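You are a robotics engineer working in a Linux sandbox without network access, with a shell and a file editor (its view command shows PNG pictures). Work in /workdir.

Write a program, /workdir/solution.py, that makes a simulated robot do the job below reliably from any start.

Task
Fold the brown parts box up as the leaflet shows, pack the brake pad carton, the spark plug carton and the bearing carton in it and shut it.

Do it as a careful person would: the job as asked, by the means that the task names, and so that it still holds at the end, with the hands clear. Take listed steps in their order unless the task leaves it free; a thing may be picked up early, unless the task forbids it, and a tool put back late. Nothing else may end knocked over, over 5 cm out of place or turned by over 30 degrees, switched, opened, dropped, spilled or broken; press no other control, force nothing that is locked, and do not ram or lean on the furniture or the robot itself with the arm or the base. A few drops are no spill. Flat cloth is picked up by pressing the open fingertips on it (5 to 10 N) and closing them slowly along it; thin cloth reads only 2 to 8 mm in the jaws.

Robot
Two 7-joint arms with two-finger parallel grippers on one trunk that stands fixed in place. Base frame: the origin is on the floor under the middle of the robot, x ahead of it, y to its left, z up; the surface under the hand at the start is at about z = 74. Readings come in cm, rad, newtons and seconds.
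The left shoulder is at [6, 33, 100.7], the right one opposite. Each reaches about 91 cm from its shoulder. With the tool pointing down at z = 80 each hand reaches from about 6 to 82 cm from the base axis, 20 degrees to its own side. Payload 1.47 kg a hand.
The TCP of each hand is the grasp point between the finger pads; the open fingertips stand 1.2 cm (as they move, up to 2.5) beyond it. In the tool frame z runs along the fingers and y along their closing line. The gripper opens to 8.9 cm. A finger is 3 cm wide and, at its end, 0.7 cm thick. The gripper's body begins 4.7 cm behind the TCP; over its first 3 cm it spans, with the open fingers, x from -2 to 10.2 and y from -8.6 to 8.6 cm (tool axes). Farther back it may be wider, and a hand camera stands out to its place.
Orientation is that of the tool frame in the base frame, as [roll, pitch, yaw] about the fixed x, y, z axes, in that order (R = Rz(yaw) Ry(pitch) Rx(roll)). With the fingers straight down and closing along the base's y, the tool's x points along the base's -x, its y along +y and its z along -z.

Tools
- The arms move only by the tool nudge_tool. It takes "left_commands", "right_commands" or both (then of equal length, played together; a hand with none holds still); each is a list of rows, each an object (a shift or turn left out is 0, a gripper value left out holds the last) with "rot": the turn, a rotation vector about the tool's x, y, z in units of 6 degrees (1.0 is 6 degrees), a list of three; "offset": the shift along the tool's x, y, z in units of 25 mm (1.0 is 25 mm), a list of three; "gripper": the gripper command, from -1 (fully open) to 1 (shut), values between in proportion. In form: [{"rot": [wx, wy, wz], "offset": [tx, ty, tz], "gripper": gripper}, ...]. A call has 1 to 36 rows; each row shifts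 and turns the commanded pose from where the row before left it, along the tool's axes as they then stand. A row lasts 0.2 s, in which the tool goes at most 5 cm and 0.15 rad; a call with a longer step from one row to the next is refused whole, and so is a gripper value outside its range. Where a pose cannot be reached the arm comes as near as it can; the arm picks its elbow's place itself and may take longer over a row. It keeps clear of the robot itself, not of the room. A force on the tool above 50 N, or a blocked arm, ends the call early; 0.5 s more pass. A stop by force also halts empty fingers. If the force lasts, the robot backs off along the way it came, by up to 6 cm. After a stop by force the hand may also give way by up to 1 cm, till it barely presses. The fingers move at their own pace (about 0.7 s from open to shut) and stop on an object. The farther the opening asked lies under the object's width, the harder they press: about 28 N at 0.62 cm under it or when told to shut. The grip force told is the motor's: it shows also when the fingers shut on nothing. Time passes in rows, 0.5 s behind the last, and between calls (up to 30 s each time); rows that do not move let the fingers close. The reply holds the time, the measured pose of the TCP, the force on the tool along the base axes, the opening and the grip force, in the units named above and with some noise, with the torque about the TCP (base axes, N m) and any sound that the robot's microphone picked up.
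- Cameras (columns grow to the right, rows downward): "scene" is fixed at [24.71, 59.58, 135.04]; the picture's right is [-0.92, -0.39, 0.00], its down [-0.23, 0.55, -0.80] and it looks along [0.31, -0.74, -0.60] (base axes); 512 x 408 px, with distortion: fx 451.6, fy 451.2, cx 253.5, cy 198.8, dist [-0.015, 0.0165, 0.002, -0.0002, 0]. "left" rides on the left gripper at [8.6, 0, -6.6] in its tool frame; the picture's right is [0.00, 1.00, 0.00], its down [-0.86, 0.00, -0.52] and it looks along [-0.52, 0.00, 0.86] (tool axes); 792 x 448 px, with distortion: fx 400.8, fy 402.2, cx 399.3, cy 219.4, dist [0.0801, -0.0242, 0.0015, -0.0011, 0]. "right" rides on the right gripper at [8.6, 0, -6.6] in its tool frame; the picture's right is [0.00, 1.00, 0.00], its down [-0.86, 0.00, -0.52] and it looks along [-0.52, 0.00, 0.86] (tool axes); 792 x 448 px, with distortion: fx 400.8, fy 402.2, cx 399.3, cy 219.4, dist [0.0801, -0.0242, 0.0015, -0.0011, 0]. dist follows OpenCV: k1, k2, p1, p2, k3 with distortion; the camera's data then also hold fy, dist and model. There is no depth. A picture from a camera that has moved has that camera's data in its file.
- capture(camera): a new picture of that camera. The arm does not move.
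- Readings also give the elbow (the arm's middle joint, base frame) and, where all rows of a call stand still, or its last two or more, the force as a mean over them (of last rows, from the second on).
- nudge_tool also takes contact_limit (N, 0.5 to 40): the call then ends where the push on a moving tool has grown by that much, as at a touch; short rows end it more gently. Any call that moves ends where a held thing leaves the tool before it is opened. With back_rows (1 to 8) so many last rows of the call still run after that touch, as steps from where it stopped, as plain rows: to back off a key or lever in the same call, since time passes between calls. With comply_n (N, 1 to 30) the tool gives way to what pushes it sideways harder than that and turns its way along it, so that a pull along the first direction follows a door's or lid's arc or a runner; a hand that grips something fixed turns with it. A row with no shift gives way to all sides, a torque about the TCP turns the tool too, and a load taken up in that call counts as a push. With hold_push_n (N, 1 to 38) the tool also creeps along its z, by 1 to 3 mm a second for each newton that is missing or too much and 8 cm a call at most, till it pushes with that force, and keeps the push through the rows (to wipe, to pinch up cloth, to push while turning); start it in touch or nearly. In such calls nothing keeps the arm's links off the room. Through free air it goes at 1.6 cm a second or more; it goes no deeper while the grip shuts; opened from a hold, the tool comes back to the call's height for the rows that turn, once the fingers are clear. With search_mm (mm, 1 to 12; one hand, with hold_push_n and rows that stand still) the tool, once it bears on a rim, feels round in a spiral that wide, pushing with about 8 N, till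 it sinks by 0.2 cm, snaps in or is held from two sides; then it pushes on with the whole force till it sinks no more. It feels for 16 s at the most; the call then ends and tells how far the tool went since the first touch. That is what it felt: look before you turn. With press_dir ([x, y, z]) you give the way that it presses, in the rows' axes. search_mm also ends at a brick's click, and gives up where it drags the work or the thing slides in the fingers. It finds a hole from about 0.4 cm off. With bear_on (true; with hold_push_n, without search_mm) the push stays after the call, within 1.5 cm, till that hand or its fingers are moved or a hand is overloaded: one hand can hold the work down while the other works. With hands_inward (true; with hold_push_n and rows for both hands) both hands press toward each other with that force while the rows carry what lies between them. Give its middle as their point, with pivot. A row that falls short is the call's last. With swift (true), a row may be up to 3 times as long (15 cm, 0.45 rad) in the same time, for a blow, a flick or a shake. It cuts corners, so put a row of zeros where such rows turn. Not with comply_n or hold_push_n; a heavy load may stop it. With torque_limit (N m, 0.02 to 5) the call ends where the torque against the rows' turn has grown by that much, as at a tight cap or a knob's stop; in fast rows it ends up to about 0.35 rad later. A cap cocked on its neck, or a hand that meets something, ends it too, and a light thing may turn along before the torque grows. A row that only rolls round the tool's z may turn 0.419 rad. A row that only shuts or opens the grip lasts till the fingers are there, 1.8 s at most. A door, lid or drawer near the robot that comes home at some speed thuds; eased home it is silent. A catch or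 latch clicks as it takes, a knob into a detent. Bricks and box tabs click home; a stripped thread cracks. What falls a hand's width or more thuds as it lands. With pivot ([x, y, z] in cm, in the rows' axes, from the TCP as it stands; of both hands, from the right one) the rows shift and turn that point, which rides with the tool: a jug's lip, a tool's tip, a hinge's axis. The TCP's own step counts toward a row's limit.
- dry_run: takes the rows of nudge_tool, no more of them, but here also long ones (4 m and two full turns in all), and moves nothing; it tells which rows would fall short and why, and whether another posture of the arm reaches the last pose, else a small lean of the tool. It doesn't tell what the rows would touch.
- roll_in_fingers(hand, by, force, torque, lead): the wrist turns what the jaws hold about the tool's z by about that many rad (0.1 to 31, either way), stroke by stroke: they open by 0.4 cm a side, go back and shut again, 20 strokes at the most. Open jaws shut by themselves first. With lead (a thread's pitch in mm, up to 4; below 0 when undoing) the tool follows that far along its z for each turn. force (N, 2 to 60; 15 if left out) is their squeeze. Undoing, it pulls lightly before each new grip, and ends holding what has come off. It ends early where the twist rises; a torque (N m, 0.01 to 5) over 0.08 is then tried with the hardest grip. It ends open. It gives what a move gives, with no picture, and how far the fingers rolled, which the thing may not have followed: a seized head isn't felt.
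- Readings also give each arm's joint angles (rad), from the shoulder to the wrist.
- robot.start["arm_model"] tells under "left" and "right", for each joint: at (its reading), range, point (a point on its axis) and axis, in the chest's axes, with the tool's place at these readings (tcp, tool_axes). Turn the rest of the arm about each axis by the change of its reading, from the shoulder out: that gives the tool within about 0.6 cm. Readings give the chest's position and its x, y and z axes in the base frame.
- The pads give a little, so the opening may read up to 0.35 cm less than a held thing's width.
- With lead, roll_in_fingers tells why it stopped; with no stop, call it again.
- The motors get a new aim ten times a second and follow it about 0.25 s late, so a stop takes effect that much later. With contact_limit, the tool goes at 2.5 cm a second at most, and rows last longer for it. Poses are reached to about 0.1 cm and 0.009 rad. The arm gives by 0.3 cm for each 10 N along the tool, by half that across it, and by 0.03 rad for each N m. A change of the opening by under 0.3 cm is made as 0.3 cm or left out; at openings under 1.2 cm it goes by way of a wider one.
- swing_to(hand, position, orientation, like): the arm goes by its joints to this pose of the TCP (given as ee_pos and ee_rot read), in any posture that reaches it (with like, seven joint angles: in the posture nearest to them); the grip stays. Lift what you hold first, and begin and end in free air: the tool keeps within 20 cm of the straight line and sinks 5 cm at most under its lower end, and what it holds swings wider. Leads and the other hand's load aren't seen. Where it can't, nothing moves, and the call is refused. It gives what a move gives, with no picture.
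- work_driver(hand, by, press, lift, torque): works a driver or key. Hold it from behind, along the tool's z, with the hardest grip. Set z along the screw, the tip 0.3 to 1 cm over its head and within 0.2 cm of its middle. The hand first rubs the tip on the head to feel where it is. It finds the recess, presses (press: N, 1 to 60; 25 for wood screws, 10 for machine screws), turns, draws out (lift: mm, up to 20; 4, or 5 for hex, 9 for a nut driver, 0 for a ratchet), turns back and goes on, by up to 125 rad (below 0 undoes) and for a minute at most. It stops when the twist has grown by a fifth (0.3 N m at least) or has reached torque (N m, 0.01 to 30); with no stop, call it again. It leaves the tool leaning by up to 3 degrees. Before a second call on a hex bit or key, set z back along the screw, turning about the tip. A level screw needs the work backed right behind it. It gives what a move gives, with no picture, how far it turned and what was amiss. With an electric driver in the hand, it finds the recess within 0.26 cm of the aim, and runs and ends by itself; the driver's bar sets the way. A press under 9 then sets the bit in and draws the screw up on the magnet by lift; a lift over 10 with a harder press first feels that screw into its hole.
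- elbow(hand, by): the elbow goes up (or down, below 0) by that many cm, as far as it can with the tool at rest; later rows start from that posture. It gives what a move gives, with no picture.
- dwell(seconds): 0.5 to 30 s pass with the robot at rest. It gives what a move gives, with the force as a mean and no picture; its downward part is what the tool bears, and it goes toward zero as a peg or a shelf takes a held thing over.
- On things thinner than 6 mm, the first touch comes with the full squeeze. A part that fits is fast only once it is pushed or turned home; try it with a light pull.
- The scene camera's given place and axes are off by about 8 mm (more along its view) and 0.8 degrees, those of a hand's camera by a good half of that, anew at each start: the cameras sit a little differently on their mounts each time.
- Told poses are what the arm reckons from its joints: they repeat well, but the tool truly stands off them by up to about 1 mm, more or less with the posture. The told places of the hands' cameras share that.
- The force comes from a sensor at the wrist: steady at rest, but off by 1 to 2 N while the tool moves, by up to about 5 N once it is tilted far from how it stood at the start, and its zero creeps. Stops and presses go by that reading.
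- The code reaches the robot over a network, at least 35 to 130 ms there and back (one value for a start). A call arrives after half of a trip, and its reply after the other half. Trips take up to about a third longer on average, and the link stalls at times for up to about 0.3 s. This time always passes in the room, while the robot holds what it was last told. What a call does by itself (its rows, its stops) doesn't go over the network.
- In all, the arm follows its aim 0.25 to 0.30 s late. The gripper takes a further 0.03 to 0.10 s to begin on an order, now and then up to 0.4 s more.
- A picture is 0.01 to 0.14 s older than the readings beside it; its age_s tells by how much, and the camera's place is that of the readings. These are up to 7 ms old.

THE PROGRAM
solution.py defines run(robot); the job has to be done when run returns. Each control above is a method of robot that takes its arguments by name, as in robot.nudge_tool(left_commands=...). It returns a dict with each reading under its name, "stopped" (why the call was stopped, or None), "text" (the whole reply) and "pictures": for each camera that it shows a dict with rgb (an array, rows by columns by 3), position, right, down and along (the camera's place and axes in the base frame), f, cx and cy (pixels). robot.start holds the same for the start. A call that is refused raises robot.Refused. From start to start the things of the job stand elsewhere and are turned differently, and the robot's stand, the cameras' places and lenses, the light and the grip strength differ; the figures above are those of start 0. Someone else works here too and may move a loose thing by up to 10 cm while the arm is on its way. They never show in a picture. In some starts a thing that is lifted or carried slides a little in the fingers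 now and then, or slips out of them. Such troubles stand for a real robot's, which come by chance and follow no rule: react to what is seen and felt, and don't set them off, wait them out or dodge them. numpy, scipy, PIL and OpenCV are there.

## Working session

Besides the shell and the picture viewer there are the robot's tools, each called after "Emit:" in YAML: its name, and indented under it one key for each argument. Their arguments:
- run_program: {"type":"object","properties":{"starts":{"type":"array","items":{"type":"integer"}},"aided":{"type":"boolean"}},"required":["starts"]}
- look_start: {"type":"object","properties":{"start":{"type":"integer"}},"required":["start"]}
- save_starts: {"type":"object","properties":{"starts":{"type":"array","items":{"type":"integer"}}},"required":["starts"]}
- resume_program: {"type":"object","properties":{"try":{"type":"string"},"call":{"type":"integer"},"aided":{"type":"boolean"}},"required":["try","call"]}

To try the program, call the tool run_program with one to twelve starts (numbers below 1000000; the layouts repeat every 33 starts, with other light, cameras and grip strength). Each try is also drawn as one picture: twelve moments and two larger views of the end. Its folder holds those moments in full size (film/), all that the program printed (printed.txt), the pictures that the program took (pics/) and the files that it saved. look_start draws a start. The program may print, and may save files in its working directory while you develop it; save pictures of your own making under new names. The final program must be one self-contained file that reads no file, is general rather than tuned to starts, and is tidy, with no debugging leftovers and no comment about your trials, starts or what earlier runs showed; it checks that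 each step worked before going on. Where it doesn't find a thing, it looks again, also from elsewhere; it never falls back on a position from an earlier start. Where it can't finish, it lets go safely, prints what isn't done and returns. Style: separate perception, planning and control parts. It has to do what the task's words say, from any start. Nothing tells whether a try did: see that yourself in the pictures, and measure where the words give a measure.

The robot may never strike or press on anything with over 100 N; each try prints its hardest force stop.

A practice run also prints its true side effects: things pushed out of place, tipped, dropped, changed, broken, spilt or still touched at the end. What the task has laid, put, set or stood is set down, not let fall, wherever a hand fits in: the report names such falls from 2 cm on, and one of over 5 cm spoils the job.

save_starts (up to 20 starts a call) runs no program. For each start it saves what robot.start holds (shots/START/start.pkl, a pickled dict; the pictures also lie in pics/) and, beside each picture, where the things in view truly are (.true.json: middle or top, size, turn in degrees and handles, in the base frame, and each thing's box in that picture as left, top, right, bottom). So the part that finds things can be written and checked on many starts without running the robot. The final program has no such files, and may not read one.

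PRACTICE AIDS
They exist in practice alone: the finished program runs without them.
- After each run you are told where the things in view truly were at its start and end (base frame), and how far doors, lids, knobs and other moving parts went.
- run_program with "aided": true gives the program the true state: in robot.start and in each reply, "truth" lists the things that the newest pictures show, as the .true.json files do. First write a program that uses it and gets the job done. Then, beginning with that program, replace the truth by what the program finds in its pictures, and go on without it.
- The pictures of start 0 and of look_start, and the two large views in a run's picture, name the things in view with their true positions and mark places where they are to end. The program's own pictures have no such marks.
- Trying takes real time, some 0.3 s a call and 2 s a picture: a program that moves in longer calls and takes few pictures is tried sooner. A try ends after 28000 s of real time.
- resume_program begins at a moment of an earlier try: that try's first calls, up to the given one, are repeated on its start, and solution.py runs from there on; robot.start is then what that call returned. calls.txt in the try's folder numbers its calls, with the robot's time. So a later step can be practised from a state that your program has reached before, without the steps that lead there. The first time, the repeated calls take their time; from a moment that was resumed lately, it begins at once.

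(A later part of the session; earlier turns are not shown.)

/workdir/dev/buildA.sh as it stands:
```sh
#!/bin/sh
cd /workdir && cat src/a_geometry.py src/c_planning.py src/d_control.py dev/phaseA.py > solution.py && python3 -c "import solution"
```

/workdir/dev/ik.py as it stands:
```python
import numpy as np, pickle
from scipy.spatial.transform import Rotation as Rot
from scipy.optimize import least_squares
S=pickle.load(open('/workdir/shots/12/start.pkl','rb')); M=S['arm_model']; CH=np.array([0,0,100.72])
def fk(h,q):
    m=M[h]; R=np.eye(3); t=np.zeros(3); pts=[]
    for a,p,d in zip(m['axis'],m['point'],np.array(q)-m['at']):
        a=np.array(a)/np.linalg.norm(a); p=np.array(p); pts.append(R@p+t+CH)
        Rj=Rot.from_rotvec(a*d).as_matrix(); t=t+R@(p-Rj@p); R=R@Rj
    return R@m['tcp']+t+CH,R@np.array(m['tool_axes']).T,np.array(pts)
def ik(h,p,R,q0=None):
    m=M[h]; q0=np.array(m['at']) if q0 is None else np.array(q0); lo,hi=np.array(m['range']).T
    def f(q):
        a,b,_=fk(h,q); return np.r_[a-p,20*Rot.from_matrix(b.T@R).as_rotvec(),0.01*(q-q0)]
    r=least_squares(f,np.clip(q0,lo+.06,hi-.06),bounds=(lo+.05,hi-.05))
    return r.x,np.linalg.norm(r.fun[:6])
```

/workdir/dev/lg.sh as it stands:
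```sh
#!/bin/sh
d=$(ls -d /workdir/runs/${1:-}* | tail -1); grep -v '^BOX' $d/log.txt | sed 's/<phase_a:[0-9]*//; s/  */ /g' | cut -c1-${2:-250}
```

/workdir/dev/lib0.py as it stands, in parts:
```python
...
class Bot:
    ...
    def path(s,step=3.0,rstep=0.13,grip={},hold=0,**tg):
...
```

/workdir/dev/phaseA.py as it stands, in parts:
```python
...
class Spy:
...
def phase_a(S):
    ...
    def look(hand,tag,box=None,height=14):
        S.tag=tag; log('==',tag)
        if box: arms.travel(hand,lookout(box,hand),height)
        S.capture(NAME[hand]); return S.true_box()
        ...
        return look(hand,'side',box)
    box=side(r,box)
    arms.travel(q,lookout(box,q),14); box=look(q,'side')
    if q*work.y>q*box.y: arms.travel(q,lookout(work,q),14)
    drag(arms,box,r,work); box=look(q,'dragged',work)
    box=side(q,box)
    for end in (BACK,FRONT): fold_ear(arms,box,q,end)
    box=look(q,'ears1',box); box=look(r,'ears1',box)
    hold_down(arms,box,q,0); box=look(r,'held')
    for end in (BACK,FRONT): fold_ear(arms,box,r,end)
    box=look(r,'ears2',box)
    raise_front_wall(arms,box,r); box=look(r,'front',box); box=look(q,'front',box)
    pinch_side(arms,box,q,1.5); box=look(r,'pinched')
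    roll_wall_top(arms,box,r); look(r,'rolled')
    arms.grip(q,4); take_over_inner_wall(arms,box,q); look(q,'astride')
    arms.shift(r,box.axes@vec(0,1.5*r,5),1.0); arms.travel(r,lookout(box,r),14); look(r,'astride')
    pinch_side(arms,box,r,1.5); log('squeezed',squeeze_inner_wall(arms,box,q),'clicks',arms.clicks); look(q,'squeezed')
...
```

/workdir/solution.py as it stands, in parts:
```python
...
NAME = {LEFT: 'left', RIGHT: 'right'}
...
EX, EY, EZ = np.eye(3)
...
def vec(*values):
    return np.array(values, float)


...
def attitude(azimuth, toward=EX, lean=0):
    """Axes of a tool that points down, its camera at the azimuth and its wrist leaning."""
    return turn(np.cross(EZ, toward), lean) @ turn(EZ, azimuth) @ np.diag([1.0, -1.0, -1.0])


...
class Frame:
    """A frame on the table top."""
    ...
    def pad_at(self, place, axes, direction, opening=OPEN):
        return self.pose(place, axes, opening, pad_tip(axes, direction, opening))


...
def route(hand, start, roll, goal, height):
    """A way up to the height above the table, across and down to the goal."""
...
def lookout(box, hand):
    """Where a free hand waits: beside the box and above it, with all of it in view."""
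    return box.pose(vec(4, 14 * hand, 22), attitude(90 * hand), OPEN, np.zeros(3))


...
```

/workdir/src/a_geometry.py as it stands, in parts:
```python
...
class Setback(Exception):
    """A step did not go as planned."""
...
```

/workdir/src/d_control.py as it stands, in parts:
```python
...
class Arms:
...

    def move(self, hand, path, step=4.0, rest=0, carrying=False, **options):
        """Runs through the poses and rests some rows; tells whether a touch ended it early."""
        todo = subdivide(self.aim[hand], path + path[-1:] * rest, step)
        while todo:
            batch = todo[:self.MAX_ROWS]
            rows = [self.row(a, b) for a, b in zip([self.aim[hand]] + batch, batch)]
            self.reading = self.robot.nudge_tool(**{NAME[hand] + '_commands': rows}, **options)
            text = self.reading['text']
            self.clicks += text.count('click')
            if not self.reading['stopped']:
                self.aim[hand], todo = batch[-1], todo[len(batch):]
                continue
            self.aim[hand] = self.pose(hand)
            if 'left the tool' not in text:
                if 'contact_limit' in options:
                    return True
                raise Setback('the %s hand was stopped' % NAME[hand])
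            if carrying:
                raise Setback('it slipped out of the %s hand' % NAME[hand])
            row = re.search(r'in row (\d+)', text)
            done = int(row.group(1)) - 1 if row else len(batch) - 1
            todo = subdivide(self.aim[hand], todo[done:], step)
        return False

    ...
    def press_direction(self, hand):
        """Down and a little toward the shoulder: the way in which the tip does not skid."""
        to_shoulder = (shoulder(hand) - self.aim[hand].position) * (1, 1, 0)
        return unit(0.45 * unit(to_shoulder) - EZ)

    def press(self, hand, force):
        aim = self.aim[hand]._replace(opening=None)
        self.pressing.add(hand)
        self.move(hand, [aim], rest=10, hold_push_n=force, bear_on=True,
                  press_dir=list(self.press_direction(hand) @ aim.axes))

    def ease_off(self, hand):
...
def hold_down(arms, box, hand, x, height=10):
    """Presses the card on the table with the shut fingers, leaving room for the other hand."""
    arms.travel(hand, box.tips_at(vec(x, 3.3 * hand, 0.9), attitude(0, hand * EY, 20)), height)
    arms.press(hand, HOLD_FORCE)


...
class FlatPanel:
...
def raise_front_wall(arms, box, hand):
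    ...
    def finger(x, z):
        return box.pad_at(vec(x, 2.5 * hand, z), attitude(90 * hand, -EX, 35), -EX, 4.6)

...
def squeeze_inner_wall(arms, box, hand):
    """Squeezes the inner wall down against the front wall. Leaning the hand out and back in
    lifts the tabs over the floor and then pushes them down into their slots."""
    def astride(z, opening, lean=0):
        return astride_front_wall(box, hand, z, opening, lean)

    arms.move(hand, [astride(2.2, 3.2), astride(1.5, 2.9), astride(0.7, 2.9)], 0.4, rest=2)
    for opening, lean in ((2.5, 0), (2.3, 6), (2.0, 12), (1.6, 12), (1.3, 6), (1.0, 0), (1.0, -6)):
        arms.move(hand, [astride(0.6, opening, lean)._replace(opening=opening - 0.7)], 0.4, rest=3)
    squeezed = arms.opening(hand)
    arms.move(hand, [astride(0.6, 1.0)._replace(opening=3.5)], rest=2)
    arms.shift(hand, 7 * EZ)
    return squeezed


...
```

Emit:
resume_program:
  try: "033_start9"
  call: 117
  aided: true

```text
start 9: the program ran to its end; ended at 323 s after 33 calls; force stops 0; side effects: none; picture: runs/034_start9/film.png
truly, at the start (base frame, cm): brown parts box middle [58.1, -5.7, 74.1], turned -62.0 degrees; brake pad carton middle [59.0, -37.0, 75.3], turned -38.0 degrees; brown parts box inside top [58.3, -5.6, 74.3], turned -62.0 degrees; spark plug carton middle [60.3, 18.0, 75.2], turned -84.0 degrees; bearing carton middle [68.0, 19.2, 75.0], turned -93.0 degrees; brown parts box inner wall middle [45.5, -12.3, 74.1], turned to -0.0 degrees (shut 90.0, open 0.0); brown parts box left side middle [52.9, 4.4, 74.1], turned to 0.0 degrees (shut 90.0, open 0.0); brown parts box left front ear middle [44.5, -0.1, 74.1], turned to -0.0 degrees (shut 90.0, open 0.0); brown parts box wall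 top middle [47.7, -11.1, 74.1], turned to -0.0 degrees (shut 90.0, open 0.0); brown parts box right front ear middle [54.9, -20.1, 74.1], turned to -0.0 degrees (shut 90.0, open 0.0); brown parts box front wall middle [49.9, -10.0, 74.1], turned to -0.0 degrees (shut 90.0, open 0.0); brown parts box left back ear middle [61.1, 8.6, 74.1], turned to 0.0 degrees (shut 90.0, open 0.0); brown parts box right side middle [63.4, -15.7, 74.1], turned to 0.0 degrees (shut 90.0, open 0.0); brown parts box left lid wing middle [69.7, 12.0, 74.1], turned to 0.0 degrees (shut 90.0, open 0.0); brown parts box back wall middle [66.4, -1.4, 74.1], turned to -0.0 degrees (shut 90.0, open 0.0)
truly, at the end (base frame, cm): brown parts box middle [52.1, 0.1, 74.2], turned -90.0 degrees; brake pad carton middle [59.0, -37.0, 75.3], turned -38.0 degrees; brown parts box inside top [52.2, 0.1, 74.3], turned -90.0 degrees; spark plug carton middle [60.3, 24.5, 75.2], turned -84.0 degrees; bearing carton middle [68.1, 22.5, 75.0], turned -93.0 degrees; brown parts box wall top middle [45.2, 0.1, 78.5], turned to 80.8 degrees (shut 90.0, open 0.0); brown parts box inner wall middle [45.6, 0.1, 76.4], turned to 98.1 degrees (shut 90.0, open 0.0); brown parts box front wall middle [44.9, 0.1, 76.3], turned to 89.4 degrees (shut 90.0, open 0.0); brown parts box right front ear middle [45.2, -6.4, 76.4], turned to 89.5 degrees (shut 90.0, open 0.0); brown parts box right side middle [52.0, -9.1, 76.3], turned to 88.6 degrees (shut 90.0, open 0.0); brown parts box left side middle [52.1, 9.2, 76.3], turned to 89.8 degrees (shut 90.0, open 0.0); brown parts box right back ear middle [58.7, -6.7, 76.4], turned to 93.2 degrees (shut 90.0, open 0.0); brown parts box left back ear middle [58.8, 6.8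, 76.3], turned to 93.2 degrees (shut 90.0, open 0.0); brown parts box back wall middle [61.4, 0.0, 74.2], turned to -0.1 degrees (shut 90.0, open 0.0); brown parts box left lid wing middle [70.5, 10.3, 74.2], turned to 0.1 degrees (shut 90.0, open 0.0); brown parts box lid middle [70.2, 0.0, 74.1], turned to 0.1 degrees (shut 90.0, open 0.0)
truly, parts that move: brown parts box inner wall turns from 90 (shut) to 0 (open) degrees: -0 at the start, -0 to 108.4 on the way, 98.1 at the end; brown parts box left side turns from 90 (shut) to 0 (open) degrees: 0 at the start, 0 to 156.8 on the way, 89.8 at the end; brown parts box left front ear turns from 90 (shut) to 0 (open) degrees: -0 at the start, -62.6 to 148.8 on the way, 89.5 at the end; brown parts box wall top turns from 90 (shut) to 0 (open) degrees: -0 at the start, -0 to 98.3 on the way, 80.8 at the end; brown parts box right front ear turns from 90 (shut) to 0 (open) degrees: -0 at the start, -43.1 to 149.4 on the way, 89.5 at the end; brown parts box front wall turns from 90 (shut) to 0 (open) degrees: -0 at the start, -0 to 90.6 on the way, 89.4 at the end; brown parts box left back ear turns from 90 (shut) to 0 (open) degrees: 0 at the start, -62.5 to 172.1 on the way, 93.2 at the end; brown parts box right side turns from 90 (shut) to 0 (open) degrees: 0 at the start, 0 to 151.1 on the way, 88.6 at the end
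```

```bash
cd /workdir && dev/lg.sh
```

```text
 1 290.9 l travel:280<pinch_side:334 [1.48 9.2 3.99] F [-0.6 -0.2 0.1] op 4.99 0.2 q [-22 41 53 112 -44 49 56] 
 2 292.5 l grip:290<pinch_side:335 [1.39 9.1 3.96] F [-3.1 -1. 0. ] op 0.32 25.1 q [-21 41 53 112 -44 50 56] 
 3 294.8 r mv:690<squeeze_inner_wall:507 [-5.76 -2.8 3.5 ] F [1.9 0.2 4.1] op 2.92 1.0 q [ 32 23 5 122 -4 35 131] 
LOOK 4 right [52.0, 0.1, 74.1] -90.0 0 {Lside: 90.0, inner wall: 52.4, wall top: 98.1, front wall: 90.6, Rfront ear: 90.0, Lback ear: 93.2, Lfront ear: 90.0, Rside: 90.2, Rback ear: 93.3}
 5 296.9 r mv:690<squeeze_inner_wall:509 [-5.97 -2.8 3.42] F [1.4 0. 4.8] op 2.32 16.2 q [ 32 23 5 123 -4 34 131] 
LOOK 6 right [52.0, 0.1, 74.1] -91.0 0 {Lside: 89.9, inner wall: 62.7, wall top: 95.7, front wall: 88.5, Rfront ear: 89.5, Lback ear: 93.2, Lfront ear: 89.5, Rside: 90.0, Rback ear: 93.3}
 7 298.4 r mv:690<squeeze_inner_wall:509 [-6.4 -2.82 3.47] F [ 1.5 -0.4 3.2] op 1.79 8.0 q [ 37 21 2 127 -10 28 137] 
LOOK 8 right [52.0, 0.1, 74.2] -90.0 0 {Lside: 89.8, inner wall: 85.2, wall top: 80.8, front wall: 88.4, Rfront ear: 89.5, Lback ear: 93.2, Lfront ear: 89.5, Rside: 89.6, Rback ear: 93.2}
 9 300.2 r mv:690<squeeze_inner_wall:509 [-6.81 -2.84 3.44] F [2.6 0.9 1.3] op 1.63 11.5 q [ 42 19 -3 131 -19 21 146] 
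LOOK 10 right [51.9, 0.0, 74.2] -90.0 0 {Lside: 89.8, front wall: 88.7, wall top: 76.2, inner wall: 92.9, Rfront ear: 89.5, Lback ear: 93.2, Lfront ear: 89.5, Rside: 89.6, Rback ear: 93.2}
 11 301.7 r mv:690<squeeze_inner_wall:509 [-6.93 -2.86 3.42] F [3.6 0.2 2.9] op 1.61 28.4 q [ 43 19 -4 132 -19 21 147] 
LOOK 12 right [51.8, 0.0, 74.2] -91.0 0 {Lside: 89.7, front wall: 88.7, inner wall: 94.3, wall top: 75.5, Rfront ear: 89.5, Lback ear: 93.2, Lfront ear: 89.5, Rside: 89.6, Rback ear: 93.2}
 13 303.3 r mv:690<squeeze_inner_wall:509 [-6.81 -2.85 3.51] F [3.8 0.3 3.7] op 1.4 27.7 q [ 37 20 2 129 -10 26 138] 
LOOK 14 right [51.8, 0.0, 74.1] -91.0 0 {Lside: 89.7, inner wall: 101.1, wall top: 71.8, front wall: 89.1, Rfront ear: 89.5, Lback ear: 93.2, Lfront ear: 89.5, Rside: 89.5, Rback ear: 93.2}
 15 305.5 r mv:690<squeeze_inner_wall:509 [-6.71 -2.83 3.49] F [3.2 0.2 5.9] op 0.97 20.5 q [ 33 22 5 123 -3 34 131] 
LOOK 16 right [51.9, 0.0, 74.2] -91.0 0 {Lside: 89.7, inner wall: 108.4, wall top: 71.8, front wall: 89.9, Rfront ear: 89.6, Lback ear: 93.2, Lfront ear: 89.6, Rside: 89.3, Rback ear: 93.2}
 17 307.0 r mv:690<squeeze_inner_wall:509 [-6.46 -2.83 3.49] F [ 1.2 -0.2 5.4] op 1.13 24.9 q [ 28 24 9 119 -1 40 128] 
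LOOK 18 right [52.0, 0.1, 74.1] -90.0 0 {Lside: 89.8, inner wall: 103.6, wall top: 76.8, front wall: 90.6, Rfront ear: 90.0, Lback ear: 93.2, Lfront ear: 90.0, Rside: 89.4, Rback ear: 93.2}
 19 308.4 r mv:690<squeeze_inner_wall:511 [-6.93 -2.93 3.14] F [ 0.1 -0.1 -0.3] op 3.47 0.1 q [ 31 22 7 124 -5 34 132] 
LOOK 20 right [52.1, 0.1, 74.2] -90.0 0 {Lside: 89.7, front wall: 89.4, inner wall: 98.9, wall top: 80.0, Rfront ear: 89.5, Lback ear: 93.2, Lfront ear: 89.5, Rside: 88.6, Rback ear: 93.2}
 21 310.1 r mv:690<shift:287<squeeze_inner_wall:512 [-6.91 -2.88 10.18] F [ 0.2 0.4 -0.1] op 3.47 0.1 q [ 30 14 8 122 -3 44 130] 
LOOK 22 right [52.1, 0.1, 74.2] -90.0 0 {Lside: 89.8, Lback ear: 93.2, wall top: 80.2, inner wall: 98.7, front wall: 89.4, Rfront ear: 89.5, Lfront ear: 89.5, Rside: 88.6, Rback ear: 93.2}
squeezed 1.13 clicks 0
 23 311.7 r mv:690<travel:280<press_wall_top:520 [-6.68 -2.9 9.96] F [0.5 0. 0.1] op 0.0 22.7 q [ 30 14 8 122 -3 44 130] 
LOOK 24 right [52.1, 0.1, 74.2] -90.0 0 {Lside: 89.8, wall top: 80.3, Lback ear: 93.2, inner wall: 98.6, front wall: 89.4, Rfront ear: 89.5, Lfront ear: 89.5, Rside: 88.6, Rback ear: 93.2}
 25 313.4 r mv:690<press_wall_top:521 [-6.68 -2.97 7.68] F [-0.3 0.1 -0.4] op 0.0 23.0 q [ 30 17 8 122 -3 41 129] 
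LOOK 26 right [52.1, 0.1, 74.2] -90.0 0 {Lside: 89.8, wall top: 80.4, inner wall: 98.5, front wall: 89.4, Lback ear: 93.2, Rfront ear: 89.5, Lfront ear: 89.5, Rside: 88.6, Rback ear: 93.2}
 27 315.8 r mv:690<press_wall_top:522 [-6.54 -2.95 7.13] F [-2.1 -1.7 8.8] op 0.0 23.1 q [ 30 18 8 122 -3 40 129] ['heard: click, click']
LOOK 28 right [52.1, 0.1, 74.2] -90.0 0 {Lside: 89.8, wall top: 80.7, inner wall: 98.3, front wall: 90.6, Rfront ear: 90.9, Lback ear: 93.2, Lfront ear: 90.0, Rside: 88.6, Rback ear: 93.2}
 29 317.3 r mv:690<press_wall_top:523 [-6.64 -3.02 9.95] F [-0.3 -0.3 -0.3] op 0.0 22.9 q [ 30 14 8 122 -2 44 129] 
LOOK 30 right [52.1, 0.1, 74.2] -90.0 0 {Lside: 89.8, wall top: 80.8, Lback ear: 93.2, inner wall: 98.1, front wall: 89.4, Rfront ear: 89.5, Lfront ear: 89.5, Rside: 88.6, Rback ear: 93.2}
 31 318.7 l grip:290 [1.49 9.16 3.99] F [-0.3 0. -0.3] op 4.0 0.0 q [-21 41 53 112 -44 49 56] 
 32 322.7 l travel:280 [ 4.01 13.89 22.11] F [-0.5 -0.2 -0.2] op 8.83 0.1 q [-23 18 50 103 -15 66 121] 
LOOK 33 left [52.1, 0.1, 74.2] -90.0 0 {wall top: 80.8, inner wall: 98.1, front wall: 89.4, Rfront ear: 89.5, Rside: 88.6, Lfront ear: 89.5, Lside: 89.8, Rback ear: 93.2, Lback ear: 93.2}
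```

```bash
cd /workdir && cat > /tmp/k.py <<'E'
import sys; sys.path.insert(0,'/workdir'); sys.path.insert(0,'/workdir/dev')
from solution import *
import ik
np.set_printoptions(precision=0,suppress=True)
def follow(hand,poses,q):
    out=[]
    for p in poses:
        q,e=ik.ik(NAME[hand],p.position,p.axes,q); out.append((np.degrees(q),e))
    return q,out
box=Frame(39.5,0,0); hand=-1
q0=np.radians([30,14,8,122,-3,44,130])
for az,lean in ((90,35),(60,35),(45,35),(30,35),(45,28)):
    lo=lookout(box,hand); q,_=follow(hand,[lo],q0)
    f=lambda x,z: box.pad_at(vec(x,2.5*hand,z),attitude(az*hand,-EX,lean),-EX,4.6)
    q,o=follow(hand,route(hand,lo,np.degrees(q[6]),f(-18,1.5),10)+[f(-17.6,-1.6),f(-15,-1.6),f(-12,5),f(-7,7.7)],q)
    A=np.array([a for a,e in o]); print(az,lean,A.min(0),A.max(0),max(e for a,e in o).round(2))
E
python3 /tmp/k.py; head -30 runs/016_start12/printed.txt | cut -c1-200 | head -12
```

```text
90 35 [-25. -39.   5. 137. -15.   4. 123.] [ 29. -15. 111. 163.  13.  53. 172.] 0.0
60 35 [-31. -33.   4. 135. -36.   7. 118.] [ 32. -13. 107. 160.  -1.  55. 172.] 0.0
45 35 [-33. -31.   3. 134. -41.   8. 117.] [ 33. -12. 109. 159.  -1.  56. 164.] 0.0
30 35 [ 27. -23. -52. 133. -71.  24. 115.] [121.  16.  50. 159.  -1.  57. 172.] 0.0
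45 28 [ 27. -22. -61. 134. -61.  15. 116.] [128.  16.  43. 158.  -1.  56. 172.] 0.0
[ 4.9  3.8 -2.4]
top140 right t 177.9 at [-3.71 -2.41  7.08] aim [-3.95 -2.5   6.72] F [ 0.5 -1.1  6. ] op 0.0 22.5
   look {inner wall: 13.0, Lside: 68.0, wall top: 58.5, front wall: 79.1, Rfront ear: 101.5, Rside: 65.6}
top170 right t 180.2 at [-2.55 -2.25  5.81] aim [-3.02 -2.5   5.19] F [ 2.1 -1.4 12.5] op 0.0 22.2
   look {inner wall: 18.6, Lside: 73.1, wall top: 54.6, front wall: 93.6, Rfront ear: 124.2, Rside: 72.6}
top195 right t 182.4 at [-2.2  -2.27  5.2 ] aim [-2.91 -2.5   3.71] F [-2.  -7.6 35.5] op 0.0 22.4
   look {inner wall: 36.5, Lside: 76.4, wall top: 42.4, front wall: 97.8, Rfront ear: 131.5, Rside: 76.4}
   >> 184.0 stopped in row 5 (right hand): the force on the tool passed its limit at 59 N (the readings are from after the stop); the commanded pose is now the measured one ['stopped in row 5 (right h
top215 right t 184.0 at [-2.06 -2.17  5.36] aim [-2.06 -2.17  5.36] F [-2.9 -2.1  7.3] op 0.0 22.1
   look {inner wall: 30.1, Lside: 76.6, wall top: 47.6, front wall: 96.8, Rfront ear: 128.4, Rside: 76.8}
   >> 185.5 stopped in row 4 (right hand): the force on the tool passed its limit at 65 N (the readings are from after the stop); the commanded pose is now the measured one ['stopped in row 4 (right h
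   look {inner wall: 31.1, Lside: 77.1, wall top: 47.1, front wall: 96.4, Rfront ear: 126.0, Rside: 77.3}
```

```bash
cd /workdir && sed -i 's/for az,lean in .*/for az,lean in ((-90,35),(-90,28),(-90,20),(90,20),(90,12),(90,6),(90,0)):/' /tmp/k.py && python3 /tmp/k.py
```

```text
-90 35 [ 27. -23.   1. 130. -83.  31.  23.] [ 53.   8.  25. 160.  -0.  59. 112.] 0.0
-90 28 [ 27. -22.   1. 130. -76.  27.   9.] [ 55.   7.  18. 159.  -0.  59. 112.] 0.0
-90 20 [ 27. -20.  -2. 130. -62.  20.  -9.] [ 58.   7.  10. 158.  -0.  59. 111.] 0.0
90 20 [-45. -21.   4. 135. -15.   7. 122.] [ 33. -13. 112. 160.   3.  55. 172.] 0.0
90 12 [-73. -18.   4. 134. -30.  12. 121.] [ 36.   6. 126. 158.   5.  56. 172.] 0.0
90 6 [ 27. -16.   3. 134. -25.  17. 121.] [ 39.   9.  25. 155.   2.  57. 172.] 0.0
90 0 [ 27. -14.   3. 133.  -8.  20. 120.] [ 41.  10.  21. 153.   6.  58. 154.] 0.0
```

```bash
cd /workdir && python3 - <<'E'
p='src/d_control.py'; s=open(p).read()
s=s.replace('''    for opening, lean in ((2.5, 0), (2.3, 6), (2.0, 12), (1.6, 12), (1.3, 6), (1.0, 0), (1.0, -6)):
        arms.move(hand, [astride(0.6, opening, lean)._replace(opening=opening - 0.7)], 0.4, rest=3)
''','''    for opening, lean in ((2.5, 0), (2.2, 7), (1.6, 7), (1.0, 0)):
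        arms.move(hand, [astride(0.7, opening, lean)._replace(opening=opening - 0.7)], 0.4, rest=3)
''')
s=s.replace("[astride(0.6, 1.0)._replace(opening=3.5)]","[astride(0.7, 1.0)._replace(opening=3.5)]")
s=s.replace("return box.pad_at(vec(x, 2.5 * hand, z), attitude(90 * hand, -EX, 35), -EX, 4.6)","return box.pad_at(vec(x, 4 * hand, z), attitude(-90 * hand, -EX, 35), -EX, 4.6)")
s=s.replace('''        aim = self.aim[hand]._replace(opening=None)
        self.pressing.add(hand)
        self.move(hand, [aim], rest=10, hold_push_n=force, bear_on=True,
                  press_dir=list(self.press_direction(hand) @ aim.axes))
''','''        """Leaves the hand pressing; an arm that gives way under the force tries a lesser one."""
        self.pressing.add(hand)
        for push in (force, force - 6, force - 12):
            aim = self.aim[hand]
            if not self.move(hand, [aim], rest=10, may_stop=True, hold_push_n=push, bear_on=True,
                             press_dir=list(self.press_direction(hand) @ aim.axes)):
                return
        raise Setback('the %s hand cannot hold the box down' % NAME[hand])
''')
s=s.replace("carrying=False, **options):\n        \"\"\"Runs","carrying=False, may_stop=False, **options):\n        \"\"\"Runs")
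s=s.replace("if 'contact_limit' in options:","if may_stop or 'contact_limit' in options:")
open(p,'w').write(s)
p='dev/phaseA.py'; s=open(p).read()
s=s.replace("    hold_down(arms,box,q,0); box=look(r,'held')","    hold_down(arms,box,q,1.5); box=look(r,'held')")
open(p,'w').write(s)
E
dev/buildA.sh
```

```text
(no output)
```

Emit:
run_program:
  starts: [12,9,5]
  aided: true

```text
start 12: the program ran to its end; ended at 569 s after 238 calls; force stops 0; side effects: kitbox back is still touched; kitbox lid is still touched; kitbox flap is still touched; picture: runs/035_start12/film.png
truly, at the start (base frame, cm): brown parts box middle [48.0, -3.3, 74.1], turned -92.0 degrees; brake pad carton middle [39.2, -27.3, 75.3], turned -164.0 degrees; brown parts box inside top [48.2, -3.3, 74.3], turned -92.0 degrees; spark plug carton middle [40.3, 28.3, 75.2], turned -103.0 degrees; bearing carton middle [48.7, 30.6, 75.0], turned -104.0 degrees; brown parts box right side middle [47.6, -14.6, 74.1], turned to 0.0 degrees (shut 90.0, open 0.0); brown parts box left side middle [48.5, 8.0, 74.1], turned to 0.0 degrees (shut 90.0, open 0.0); brown parts box left front ear middle [39.0, 8.4, 74.1], turned to -0.0 degrees (shut 90.0, open 0.0); brown parts box right front ear middle [38.0, -14.2, 74.1], turned to -0.0 degrees (shut 90.0, open 0.0); brown parts box front wall middle [38.7, -2.9, 74.1], turned to -0.0 degrees (shut 90.0, open 0.0); brown parts box wall top middle [36.2, -2.8, 74.1], turned to -0.0 degrees (shut 90.0, open 0.0); brown parts box right back ear middle [56.8, -15.0, 74.1], turned to 0.0 degrees (shut 90.0, open 0.0); brown parts box left back ear middle [57.8, 7.6, 74.1], turned to 0.0 degrees (shut 90.0, open 0.0); brown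 parts box inner wall middle [33.8, -2.7, 74.1], turned to 0.0 degrees (shut 90.0, open 0.0); brown parts box back wall middle [57.3, -3.7, 74.1], turned to -0.0 degrees (shut 90.0, open 0.0); brown parts box right lid wing middle [66.0, -14.4, 74.1], turned to 0.0 degrees (shut 90.0, open 0.0)
truly, at the end (base frame, cm): brown parts box middle [39.8, 0.1, 74.1], turned -90.0 degrees; brake pad carton middle [40.1, -4.1, 75.6], turned -180.0 degrees; brown parts box back wall middle [47.1, 0.2, 76.3], turned to 87.0 degrees (shut 90.0, open 0.0); brown parts box lid flap middle [34.3, 0.1, 80.4], turned to 101.3 degrees (shut 90.0, open 0.0); brown parts box inner wall middle [32.9, 0.1, 78.4], turned to 54.0 degrees (shut 90.0, open 0.0); brown parts box wall top middle [30.6, 0.1, 78.1], turned to 66.1 degrees (shut 90.0, open 0.0); brown parts box lid middle [40.8, 0.2, 80.3], turned to 77.0 degrees (shut 90.0, open 0.0); brown parts box front wall middle [31.5, 0.1, 76.0], turned to 58.1 degrees (shut 90.0, open 0.0); brown parts box right front ear middle [32.9, -6.3, 76.3], turned to 87.6 degrees (shut 90.0, open 0.0); brown parts box right back ear middle [46.5, -6.5, 76.3], turned to 93.2 degrees (shut 90.0, open 0.0); brown parts box right lid wing middle [40.1, -8.5, 78.8], turned to 90.7 degrees (shut 90.0, open 0.0); brown parts box right side middle [39.9, -9.0, 76.3], turned to 89.5 degrees (shut 90.0, open 0.0); box leaflet middle [88.6, 11.3, 87.3], turned -78.0 degrees
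truly, parts that move: brown parts box right side turns from 90 (shut) to 0 (open) degrees: 0 at the start, 0 to 153.3 on the way, 89.5 at the end; brown parts box left side turns from 90 (shut) to 0 (open) degrees: 0 at the start, 0 to 157.2 on the way, 80.8 at the end; brown parts box left front ear turns from 90 (shut) to 0 (open) degrees: -0 at the start, -63.8 to 148.8 on the way, 87.4 at the end; brown parts box right front ear turns from 90 (shut) to 0 (open) degrees: -0 at the start, -50.8 to 148.9 on the way, 87.6 at the end; brown parts box front wall turns from 90 (shut) to 0 (open) degrees: -0 at the start, -0 to 90.7 on the way, 58.1 at the end; brown parts box wall top turns from 90 (shut) to 0 (open) degrees: -0 at the start, -0 to 98.4 on the way, 66.1 at the end; brown parts box right back ear turns from 90 (shut) to 0 (open) degrees: 0 at the start, -50.7 to 172.1 on the way, 93.2 at the end; brown parts box left back ear turns from 90 (shut) to 0 (open) degrees: 0 at the start, -63.8 to 172.1 on the way, 93.4 at the end
SETBACK ajar the flap did not go in

start 9: the program ran to its end; ended at 624 s after 260 calls; force stops 0; side effects: none; picture: runs/035_start9/film.png
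truly, at the start (base frame, cm): brown parts box middle [58.1, -5.7, 74.1], turned -62.0 degrees; brake pad carton middle [59.0, -37.0, 75.3], turned -38.0 degrees; brown parts box inside top [58.3, -5.6, 74.3], turned -62.0 degrees; spark plug carton middle [60.3, 18.0, 75.2], turned -84.0 degrees; bearing carton middle [68.0, 19.2, 75.0], turned -93.0 degrees; brown parts box inner wall middle [45.5, -12.3, 74.1], turned to -0.0 degrees (shut 90.0, open 0.0); brown parts box left side middle [52.9, 4.4, 74.1], turned to 0.0 degrees (shut 90.0, open 0.0); brown parts box left front ear middle [44.5, -0.1, 74.1], turned to -0.0 degrees (shut 90.0, open 0.0); brown parts box wall top middle [47.7, -11.1, 74.1], turned to -0.0 degrees (shut 90.0, open 0.0); brown parts box right front ear middle [54.9, -20.1, 74.1], turned to -0.0 degrees (shut 90.0, open 0.0); brown parts box front wall middle [49.9, -10.0, 74.1], turned to -0.0 degrees (shut 90.0, open 0.0); brown parts box left back ear middle [61.1, 8.6, 74.1], turned to 0.0 degrees (shut 90.0, open 0.0); brown parts box right side middle [63.4, -15.7, 74.1], turned to 0.0 degrees (shut 90.0, open 0.0); brown parts box left lid wing middle [69.7, 12.0, 74.1], turned to 0.0 degrees (shut 90.0, open 0.0); brown parts box back wall middle [66.4, -1.4, 74.1], turned to -0.0 degrees (shut 90.0, open 0.0)
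truly, at the end (base frame, cm): brown parts box middle [51.7, 0.2, 74.1], turned -90.0 degrees; brown parts box right lid wing middle [52.2, -8.5, 76.7], turned to 87.7 degrees (shut 90.0, open 0.0); brown parts box left lid wing middle [52.2, 9.0, 76.7], turned to 87.6 degrees (shut 90.0, open 0.0); brown parts box right side middle [51.7, -8.9, 76.3], turned to 90.0 degrees (shut 90.0, open 0.0); brown parts box left side middle [51.7, 9.4, 76.3], turned to 90.2 degrees (shut 90.0, open 0.0); brown parts box lid middle [52.4, 0.2, 78.3], turned to 93.9 degrees (shut 90.0, open 0.0); brown parts box back wall middle [59.0, 0.2, 76.3], turned to 87.1 degrees (shut 90.0, open 0.0); brown parts box wall top middle [44.9, 0.2, 78.5], turned to 81.4 degrees (shut 90.0, open 0.0); brown parts box lid flap middle [45.7, 0.2, 76.5], turned to 85.7 degrees (shut 90.0, open 0.0); brown parts box inner wall middle [45.3, 0.2, 76.4], turned to 97.6 degrees (shut 90.0, open 0.0); brown parts box front wall middle [44.5, 0.2, 76.3], turned to 89.4 degrees (shut 90.0, open 0.0)
truly, parts that move: brown parts box inner wall turns from 90 (shut) to 0 (open) degrees: -0 at the start, -0 to 108.4 on the way, 97.6 at the end; brown parts box left side turns from 90 (shut) to 0 (open) degrees: 0 at the start, 0 to 156.3 on the way, 90.2 at the end; brown parts box left front ear turns from 90 (shut) to 0 (open) degrees: -0 at the start, -61 to 149.3 on the way, 89.6 at the end; brown parts box wall top turns from 90 (shut) to 0 (open) degrees: -0 at the start, -0 to 98.4 on the way, 81.4 at the end; brown parts box right front ear turns from 90 (shut) to 0 (open) degrees: -0 at the start, -45.3 to 149.2 on the way, 89.5 at the end; brown parts box front wall turns from 90 (shut) to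 0 (open) degrees: -0 at the start, -0 to 90.7 on the way, 89.4 at the end; brown parts box left back ear turns from 90 (shut) to 0 (open) degrees: 0 at the start, -61 to 172.1 on the way, 89.7 at the end; brown parts box right side turns from 90 (shut) to 0 (open) degrees: 0 at the start, 0 to 151.7 on the way, 90 at the end
{'wall top': 81.4, 'left lid wing': 87.6, 'back wall': 87.1, 'lid': 93.9, 'right lid wing': 87.7, 'lid flap': 87.7} 2

start 5: the program ran to its end; ended at 542 s after 228 calls; force stops 0; side effects: none; picture: runs/035_start5/film.png
truly, at the start (base frame, cm): brown parts box middle [52.8, -1.6, 74.1], turned -120.0 degrees; brake pad carton middle [49.9, -21.7, 75.3], turned 73.0 degrees; brown parts box inside top [52.9, -1.6, 74.3], turned -120.0 degrees; spark plug carton middle [46.6, 25.9, 75.2], turned 178.0 degrees; bearing carton middle [57.7, 29.6, 75.0], turned -71.0 degrees; brown parts box left front ear middle [50.1, 13.0, 74.1], turned to -0.0 degrees (shut 90.0, open 0.0); brown parts box right side middle [47.2, -11.4, 74.1], turned to 0.0 degrees (shut 90.0, open 0.0); brown parts box right front ear middle [38.9, -6.7, 74.1], turned to -0.0 degrees (shut 90.0, open 0.0); brown parts box right back ear middle [55.3, -16.0, 74.1], turned to 0.0 degrees (shut 90.0, open 0.0); brown parts box front wall middle [44.7, 3.1, 74.1], turned to -0.0 degrees (shut 90.0, open 0.0); brown parts box inner wall middle [40.4, 5.5, 74.1], turned to 0.0 degrees (shut 90.0, open 0.0); brown parts box left side middle [58.4, 8.3, 74.1], turned to 0.0 degrees (shut 90.0, open 0.0); brown parts box wall top middle [42.5, 4.3, 74.1], turned to -0.0 degrees (shut 90.0, open 0.0); brown parts box back wall middle [60.9, -6.2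, 74.1], turned to -0.0 degrees (shut 90.0, open 0.0); brown parts box right lid wing middle [63.7, -19.6, 74.1], turned to 0.0 degrees (shut 90.0, open 0.0); brown parts box lid middle [68.5, -10.5, 74.1], turned to 0.0 degrees (shut 90.0, open 0.0)
truly, at the end (base frame, cm): brown parts box middle [46.4, -0.1, 74.1], turned -91.0 degrees; brake pad carton middle [46.6, -4.4, 75.6], turned -1.0 degrees; brown parts box inside top [46.6, -0.1, 74.3], turned -91.0 degrees; spark plug carton middle [46.6, 1.4, 75.5], turned 180.0 degrees; bearing carton middle [57.9, 29.3, 75.0], turned -65.0 degrees; brown parts box right lid wing middle [62.1, -8.9, 81.6], turned to 90.0 degrees (shut 90.0, open 0.0); brown parts box right side middle [46.3, -9.5, 76.3], turned to 81.1 degrees (shut 90.0, open 0.0); brown parts box right back ear middle [53.1, -7.2, 76.6], turned to 91.9 degrees (shut 90.0, open 0.0); brown parts box left lid wing middle [62.2, 8.5, 81.6], turned to 87.9 degrees (shut 90.0, open 0.0); brown parts box left back ear middle [53.2, 7.0, 76.7], turned to 92.2 degrees (shut 90.0, open 0.0); brown parts box left side middle [46.5, 9.5, 76.3], turned to 79.4 degrees (shut 90.0, open 0.0); brown parts box right front ear middle [39.0, -6.8, 76.7], turned to 78.3 degrees (shut 90.0, open 0.0); brown parts box lid middle [62.8, -0.2, 80.1], turned to 0.3 degrees (shut 90.0, open 0.0); brown parts box lid flap middle [68.1, -0.3, 85.4], turned to 65.2 degrees (shut 90.0, open 0.0); brown parts box inner wall middle [38.2, 0.0, 79.1], turned to 42.2 degrees (shut 90.0, open 0.0); brown parts box back wall middle [55.4, -0.2, 75.3], turned to 32.5 degrees (shut 90.0, open 0.0)
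truly, parts that move: brown parts box left front ear turns from 90 (shut) to 0 (open) degrees: -0 at the start, -41 to 148.8 on the way, 77.3 at the end; brown parts box right side turns from 90 (shut) to 0 (open) degrees: 0 at the start, 0 to 156 on the way, 81.1 at the end; brown parts box right front ear turns from 90 (shut) to 0 (open) degrees: -0 at the start, -59.4 to 149.5 on the way, 78.3 at the end; brown parts box right back ear turns from 90 (shut) to 0 (open) degrees: 0 at the start, -59.4 to 172.1 on the way, 91.9 at the end; brown parts box front wall turns from 90 (shut) to 0 (open) degrees: -0 at the start, -0 to 90.6 on the way, 45.9 at the end; brown parts box inner wall turns from 90 (shut) to 0 (open) degrees: 0 at the start, 0 to 74.1 on the way, 42.2 at the end; brown parts box left side turns from 90 (shut) to 0 (open) degrees: 0 at the start, 0 to 150.5 on the way, 79.4 at the end; brown parts box wall top turns from 90 (shut) to 0 (open) degrees: -0 at the start, -0 to 98.3 on the way, 58 at the end
SETBACK carton it slipped out of the left hand
```

```bash
cd /workdir; for s in 12 5; do echo "#### $s"; dev/lg.sh 035_start$s 400 | sed 's/[LR]back ear: [0-9.]*,* *//g; s/[LR]front ear: [0-9.]*,* *//g' | awk '/== astride/{c++} c>=2{print} /== locked/{exit}' | cut -c1-300; done; grep -n "reach\|stopped" runs/035_start*/log.txt | cut -c1-330
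```

```text
#### 12
== astride
LOOK 101 right [39.9, 0.0, 74.1] -89.0 0 {wall top: 98.4, inner wall: 13.4, front wall: 90.6, Lside: 90.2, Rside: 90.1, }
 102 259.6 r travel:280<pinch_side:338 [ 1.07 -9.4 4.02] F [-0.6 -0.2 0.1] op 5.0 0.1 q [-37 35 70 135 -50 44 69] 
 103 261.1 r grip:290<pinch_side:339 [ 1.03 -9.35 4.03] F [-1.7 1.4 0.3] op 0.32 24.6 q [-38 35 70 135 -50 44 69] 
 104 263.4 l squeeze_inner_wall:511 [-5.91 2.87 3.44] F [2.1 0.6 3.8] op 2.92 1.6 q [ 16 12 30 141 -13 28 147] 
 105 264.9 l squeeze_inner_wall:513 [-6.19 2.88 3.41] F [ 2.3 -0.7 2.9] op 2.32 15.4 q [ 16 12 30 142 -13 28 148] 
 106 266.6 l squeeze_inner_wall:513 [-6.61 2.94 3.51] F [ 3.6 -1.3 1.2] op 2.2 18.3 q [ 21 9 26 146 -24 23 159] 
 107 268.1 l squeeze_inner_wall:513 [-6.77 2.96 3.53] F [ 5.3 -0.8 1. ] op 2.08 23.7 q [ 21 9 26 146 -25 22 160] 
 108 269.5 l squeeze_inner_wall:513 [-6.62 2.91 3.66] F [5.7 0.4 4.9] op 2.04 22.6 q [ 17 10 30 143 -12 27 147] 
 109 271.9 l squeeze_inner_wall:515 [-6.47 2.93 3.73] F [0.9 0.6 1.9] op 3.52 0.6 q [ 17 10 30 144 -13 27 148] 
 110 273.6 l shift:287<squeeze_inner_wall:516 [-7.09 3.03 10.18] F [-0.1 0.7 -0.1] op 3.48 0.1 q [ 15 -2 33 141 2 40 137] 
squeezed 2.04 clicks 0
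== squeezed
LOOK 111 left [40.0, -0.2, 74.1] -90.0 0 {Rside: 89.8, inner wall: 41.0, wall top: 58.1, front wall: 52.0, Lside: 81.2, }
 112 275.2 l travel:280<press_wall_top:524 [-7.07 3.13 9.94] F [-0.1 0.7 0.1] op 0.0 22.3 q [ 15 -1 33 141 1 39 137] 
 113 276.9 l press_wall_top:525 [-7.03 3.08 7.85] F [0.4 0. 2.7] op 0.0 22.7 q [ 15 3 33 142 -3 36 141] 
 114 279.2 l press_wall_top:526 [-6.8 3.09 6.99] F [1.5 1.6 8.4] op 0.0 22.3 q [ 15 5 32 142 -5 34 142] 
 115 280.7 l press_wall_top:527 [-7.02 3.14 9.91] F [ 0. 0.3 -0.1] op 0.0 22.1 q [ 15 -1 33 141 0 40 138] 
clicks 0
 116 282.0 r grip:290 [ 1.04 -9.12 4.04] F [-0.5 -0.5 0.4] op 4.0 0.1 q [-38 34 70 135 -50 44 69] 
== locked
#### 5
== astride
LOOK 110 right [46.4, 0.0, 74.1] -89.0 0 {wall top: 98.3, inner wall: 14.0, front wall: 90.6, Lside: 90.0, Rside: 90.0, }
 111 281.6 r travel:280<pinch_side:338 [ 1.1 -9.4 3.98] F [-0.5 0.1 -0.5] op 5.0 0.0 q [-28 37 60 123 -46 47 62] 
 112 283.1 r grip:290<pinch_side:339 [ 1.04 -9.34 4.01] F [-1.6 2.6 -0.3] op 0.31 25.4 q [-28 37 60 123 -46 47 62] 
 113 285.3 l squeeze_inner_wall:511 [-5.89 2.75 3.4 ] F [ 2.4 -0.4 3.6] op 2.92 1.2 q [ 28 17 13 131 -8 31 137] 
 114 286.8 l squeeze_inner_wall:513 [-6.14 2.72 3.37] F [ 1.2 -0.1 4.2] op 2.35 13.0 q [ 28 17 13 132 -8 31 137] 
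 115 288.4 l squeeze_inner_wall:513 [-6.57 2.77 3.46] F [ 3.7 -0.5 2.9] op 2.21 14.7 q [ 33 15 9 137 -17 24 147] 
 116 289.9 l squeeze_inner_wall:513 [-6.77 2.77 3.45] F [ 4.1 -0.6 2.8] op 2.07 23.4 q [ 34 14 9 137 -18 24 148] 
 117 291.3 l squeeze_inner_wall:513 [-6.63 2.76 3.58] F [4.5 0.3 6.8] op 2.04 21.7 q [ 29 16 13 133 -8 30 138] 
 118 293.6 l squeeze_inner_wall:515 [-6.56 2.75 3.7 ] F [1.5 0.5 1.2] op 3.54 0.8 q [ 29 16 13 133 -9 30 138] 
 119 295.3 l shift:287<squeeze_inner_wall:516 [-7.03 2.84 10.18] F [ 0.1 0.3 -0.2] op 3.54 0.1 q [ 27 7 15 132 -3 41 134] 
squeezed 2.04 clicks 0
== squeezed
LOOK 120 left [46.5, -0.2, 74.2] -90.0 0 {Rside: 89.9, inner wall: 42.2, wall top: 58.0, front wall: 52.1, Lside: 79.3, }
 121 296.8 l travel:280<press_wall_top:524 [-6.88 3.08 9.95] F [ 0. 0. -0.1] op 0.0 21.8 q [ 27 8 15 131 -3 41 134] 
 122 298.5 l press_wall_top:525 [-6.86 3.06 8.02] F [0.3 1.3 6.1] op 0.0 22.0 q [ 28 10 14 131 -5 39 135] 
 123 300.7 l press_wall_top:526 [-6.69 3.03 7.06] F [2.1 2. 8.9] op 0.0 21.8 q [ 28 12 14 132 -5 37 135] 
 124 302.2 l press_wall_top:527 [-6.99 3.11 9.88] F [0.2 0. 0. ] op 0.0 22.1 q [ 28 8 14 131 -3 42 134] 
clicks 0
 125 303.3 r grip:290 [ 1.1 -9.09 4.01] F [-0.5 -0.1 -0.4] op 4.01 0.0 q [-28 37 60 123 -46 47 62] 
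== locked
runs/035_start12/log.txt:277:  194 481.9 r set_down:647<phase_a:754 [ 0.26 -4.2   3.81] F [ 0.  -0.2  0. ] op 5.2 25.0 q [ 36  15   5 133  -3  32  42] ["stopped in row 7 (right hand): the force on the tool changed by as much as was asked; the commanded pose now lies on the row's line, as far along as the tool got"]
runs/035_start12/log.txt:295:  208 506.8 l set_down:647<phase_a:754 [0.2  1.37 3.96] F [-0.3  1.   0.2] op 2.4 22.9 q [-11  30  54 127 -37  41  69] ["stopped in row 7 (left hand): the force on the tool changed by as much as was asked; the commanded pose now lies on the row's line, as far along as the tool got"]
runs/035_start12/log.txt:313:  222 530.5 l set_down:647<phase_a:754 [0.26 5.46 3.24] F [ 0.1  0.6 -0.1] op 4.8 22.0 q [ -6  21  43 134 -26  33 148] ["stopped in row 8 (left hand): the force on the tool changed by as much as was asked; the commanded pose now lies on the row's line, as far along as the tool got"]
runs/035_start12/log.txt:333:  236 568.2 r tuck:622<phase_a:757 [-5.37 -1.53  8.62] F [-3.  -0.3  3.9] op 3.52 2.4 q [-33 -30  95 152  12  12 145] ["stopped in row 11 (right hand): the force on the tool changed by as much as was asked; the commanded pose now lies on the row's line, as far along as the tool got"]
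runs/035_start5/log.txt:29:  17 37.1 r set_down:647<phase_a:711 [  8.99 -21.65   3.59] F [-0.2  0.3 -1.6] op 5.2 21.6 q [  0  16  10 133  -5  32 -59] ["stopped in row 7 (right hand): the force on the tool changed by as much as was asked; the commanded pose now lies on the row's line, as far along as the tool got"]
runs/035_start5/log.txt:288:  203 503.1 r set_down:647<phase_a:754 [ 0.16 -4.29  3.93] F [-0.3  0.1 -2. ] op 5.2 22.1 q [ 16  23  20 122 -13  36  45] ["stopped in row 7 (right hand): the force on the tool changed by as much as was asked; the commanded pose now lies on the row's line, as far along as the tool got"]
runs/035_start5/log.txt:306:  217 524.2 l set_down:647<phase_a:754 [0.2  1.38 3.93] F [ 0.5  0.3 -0.1] op 2.41 20.5 q [ 19  26  20 118 -14  38  47] ["stopped in row 7 (left hand): the force on the tool changed by as much as was asked; the commanded pose now lies on the row's line, as far along as the tool got"]
runs/035_start5/log.txt:317:  226 542.2 l shift:287<phase_a:752 [10.99 29.77  5.98] F [ 0.4  0.2 -0.3] op 3.94 0.1 q [ 11  23  -7 117   5  41 109] ['stopped in row 2 (left hand): the held thing left the tool; the commanded pose is now the measured one']
runs/035_start9/log.txt:29:  17 37.4 l set_down:647<phase_a:711 [15.95 25.71  3.62] F [ 0.1 -0.3  0.2] op 2.39 27.9 q [-23  36  36 108 -30  45 -56] ["stopped in row 7 (left hand): the force on the tool changed by as much as was asked; the commanded pose now lies on the row's line, as far along as the tool got"]
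runs/035_start9/log.txt:201:  138 335.5 l press:303<hold_down:324<phase_a:736 [17.47  4.34  2.77] F [-1.3  0.9  1.9] op 0.0 23.0 q [ -5  60  36  75 -14  44  23] ['stopped in row 11 (left hand): the arm was blocked (hand on something outside); the commanded pose is now the measured one']
runs/035_start9/log.txt:236:  164 402.2 r press:303<hold_down:324<phase_a:743 [17.63 -4.41  2.75] F [-1.2 -0.9  3.5] op 0.0 21.7 q [ 1 57 28 75 -4 43 18] ['stopped in row 11 (right hand): the arm was blocked (hand on something outside); the commanded pose is now the measured one']
runs/035_start9/log.txt:298:  211 526.1 r set_down:647<phase_a:754 [ 0.22 -4.27  3.82] F [ 0.5 -0.4 -1.9] op 5.2 28.2 q [ 16  30  17 110 -13  41  42] ["stopped in row 7 (right hand): the force on the tool changed by as much as was asked; the commanded pose now lies on the row's line, as far along as the tool got"]
runs/035_start9/log.txt:316:  225 550.2 l set_down:647<phase_a:754 [0.23 1.4  3.96] F [-0.8 -0.   0.3] op 2.39 27.1 q [ 25  32  10 107  -8  42  39] ["stopped in row 7 (left hand): the force on the tool changed by as much as was asked; the commanded pose now lies on the row's line, as far along as the tool got"]
runs/035_start9/log.txt:334:  239 573.3 l set_down:647<phase_a:754 [0.22 5.42 3.33] F [-1.1 -0.4  0.2] op 4.81 27.4 q [ 38  29  -8 112   6  39 116] ["stopped in row 7 (left hand): the force on the tool changed by as much as was asked; the commanded pose now lies on the row's line, as far along as the tool got"]
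```

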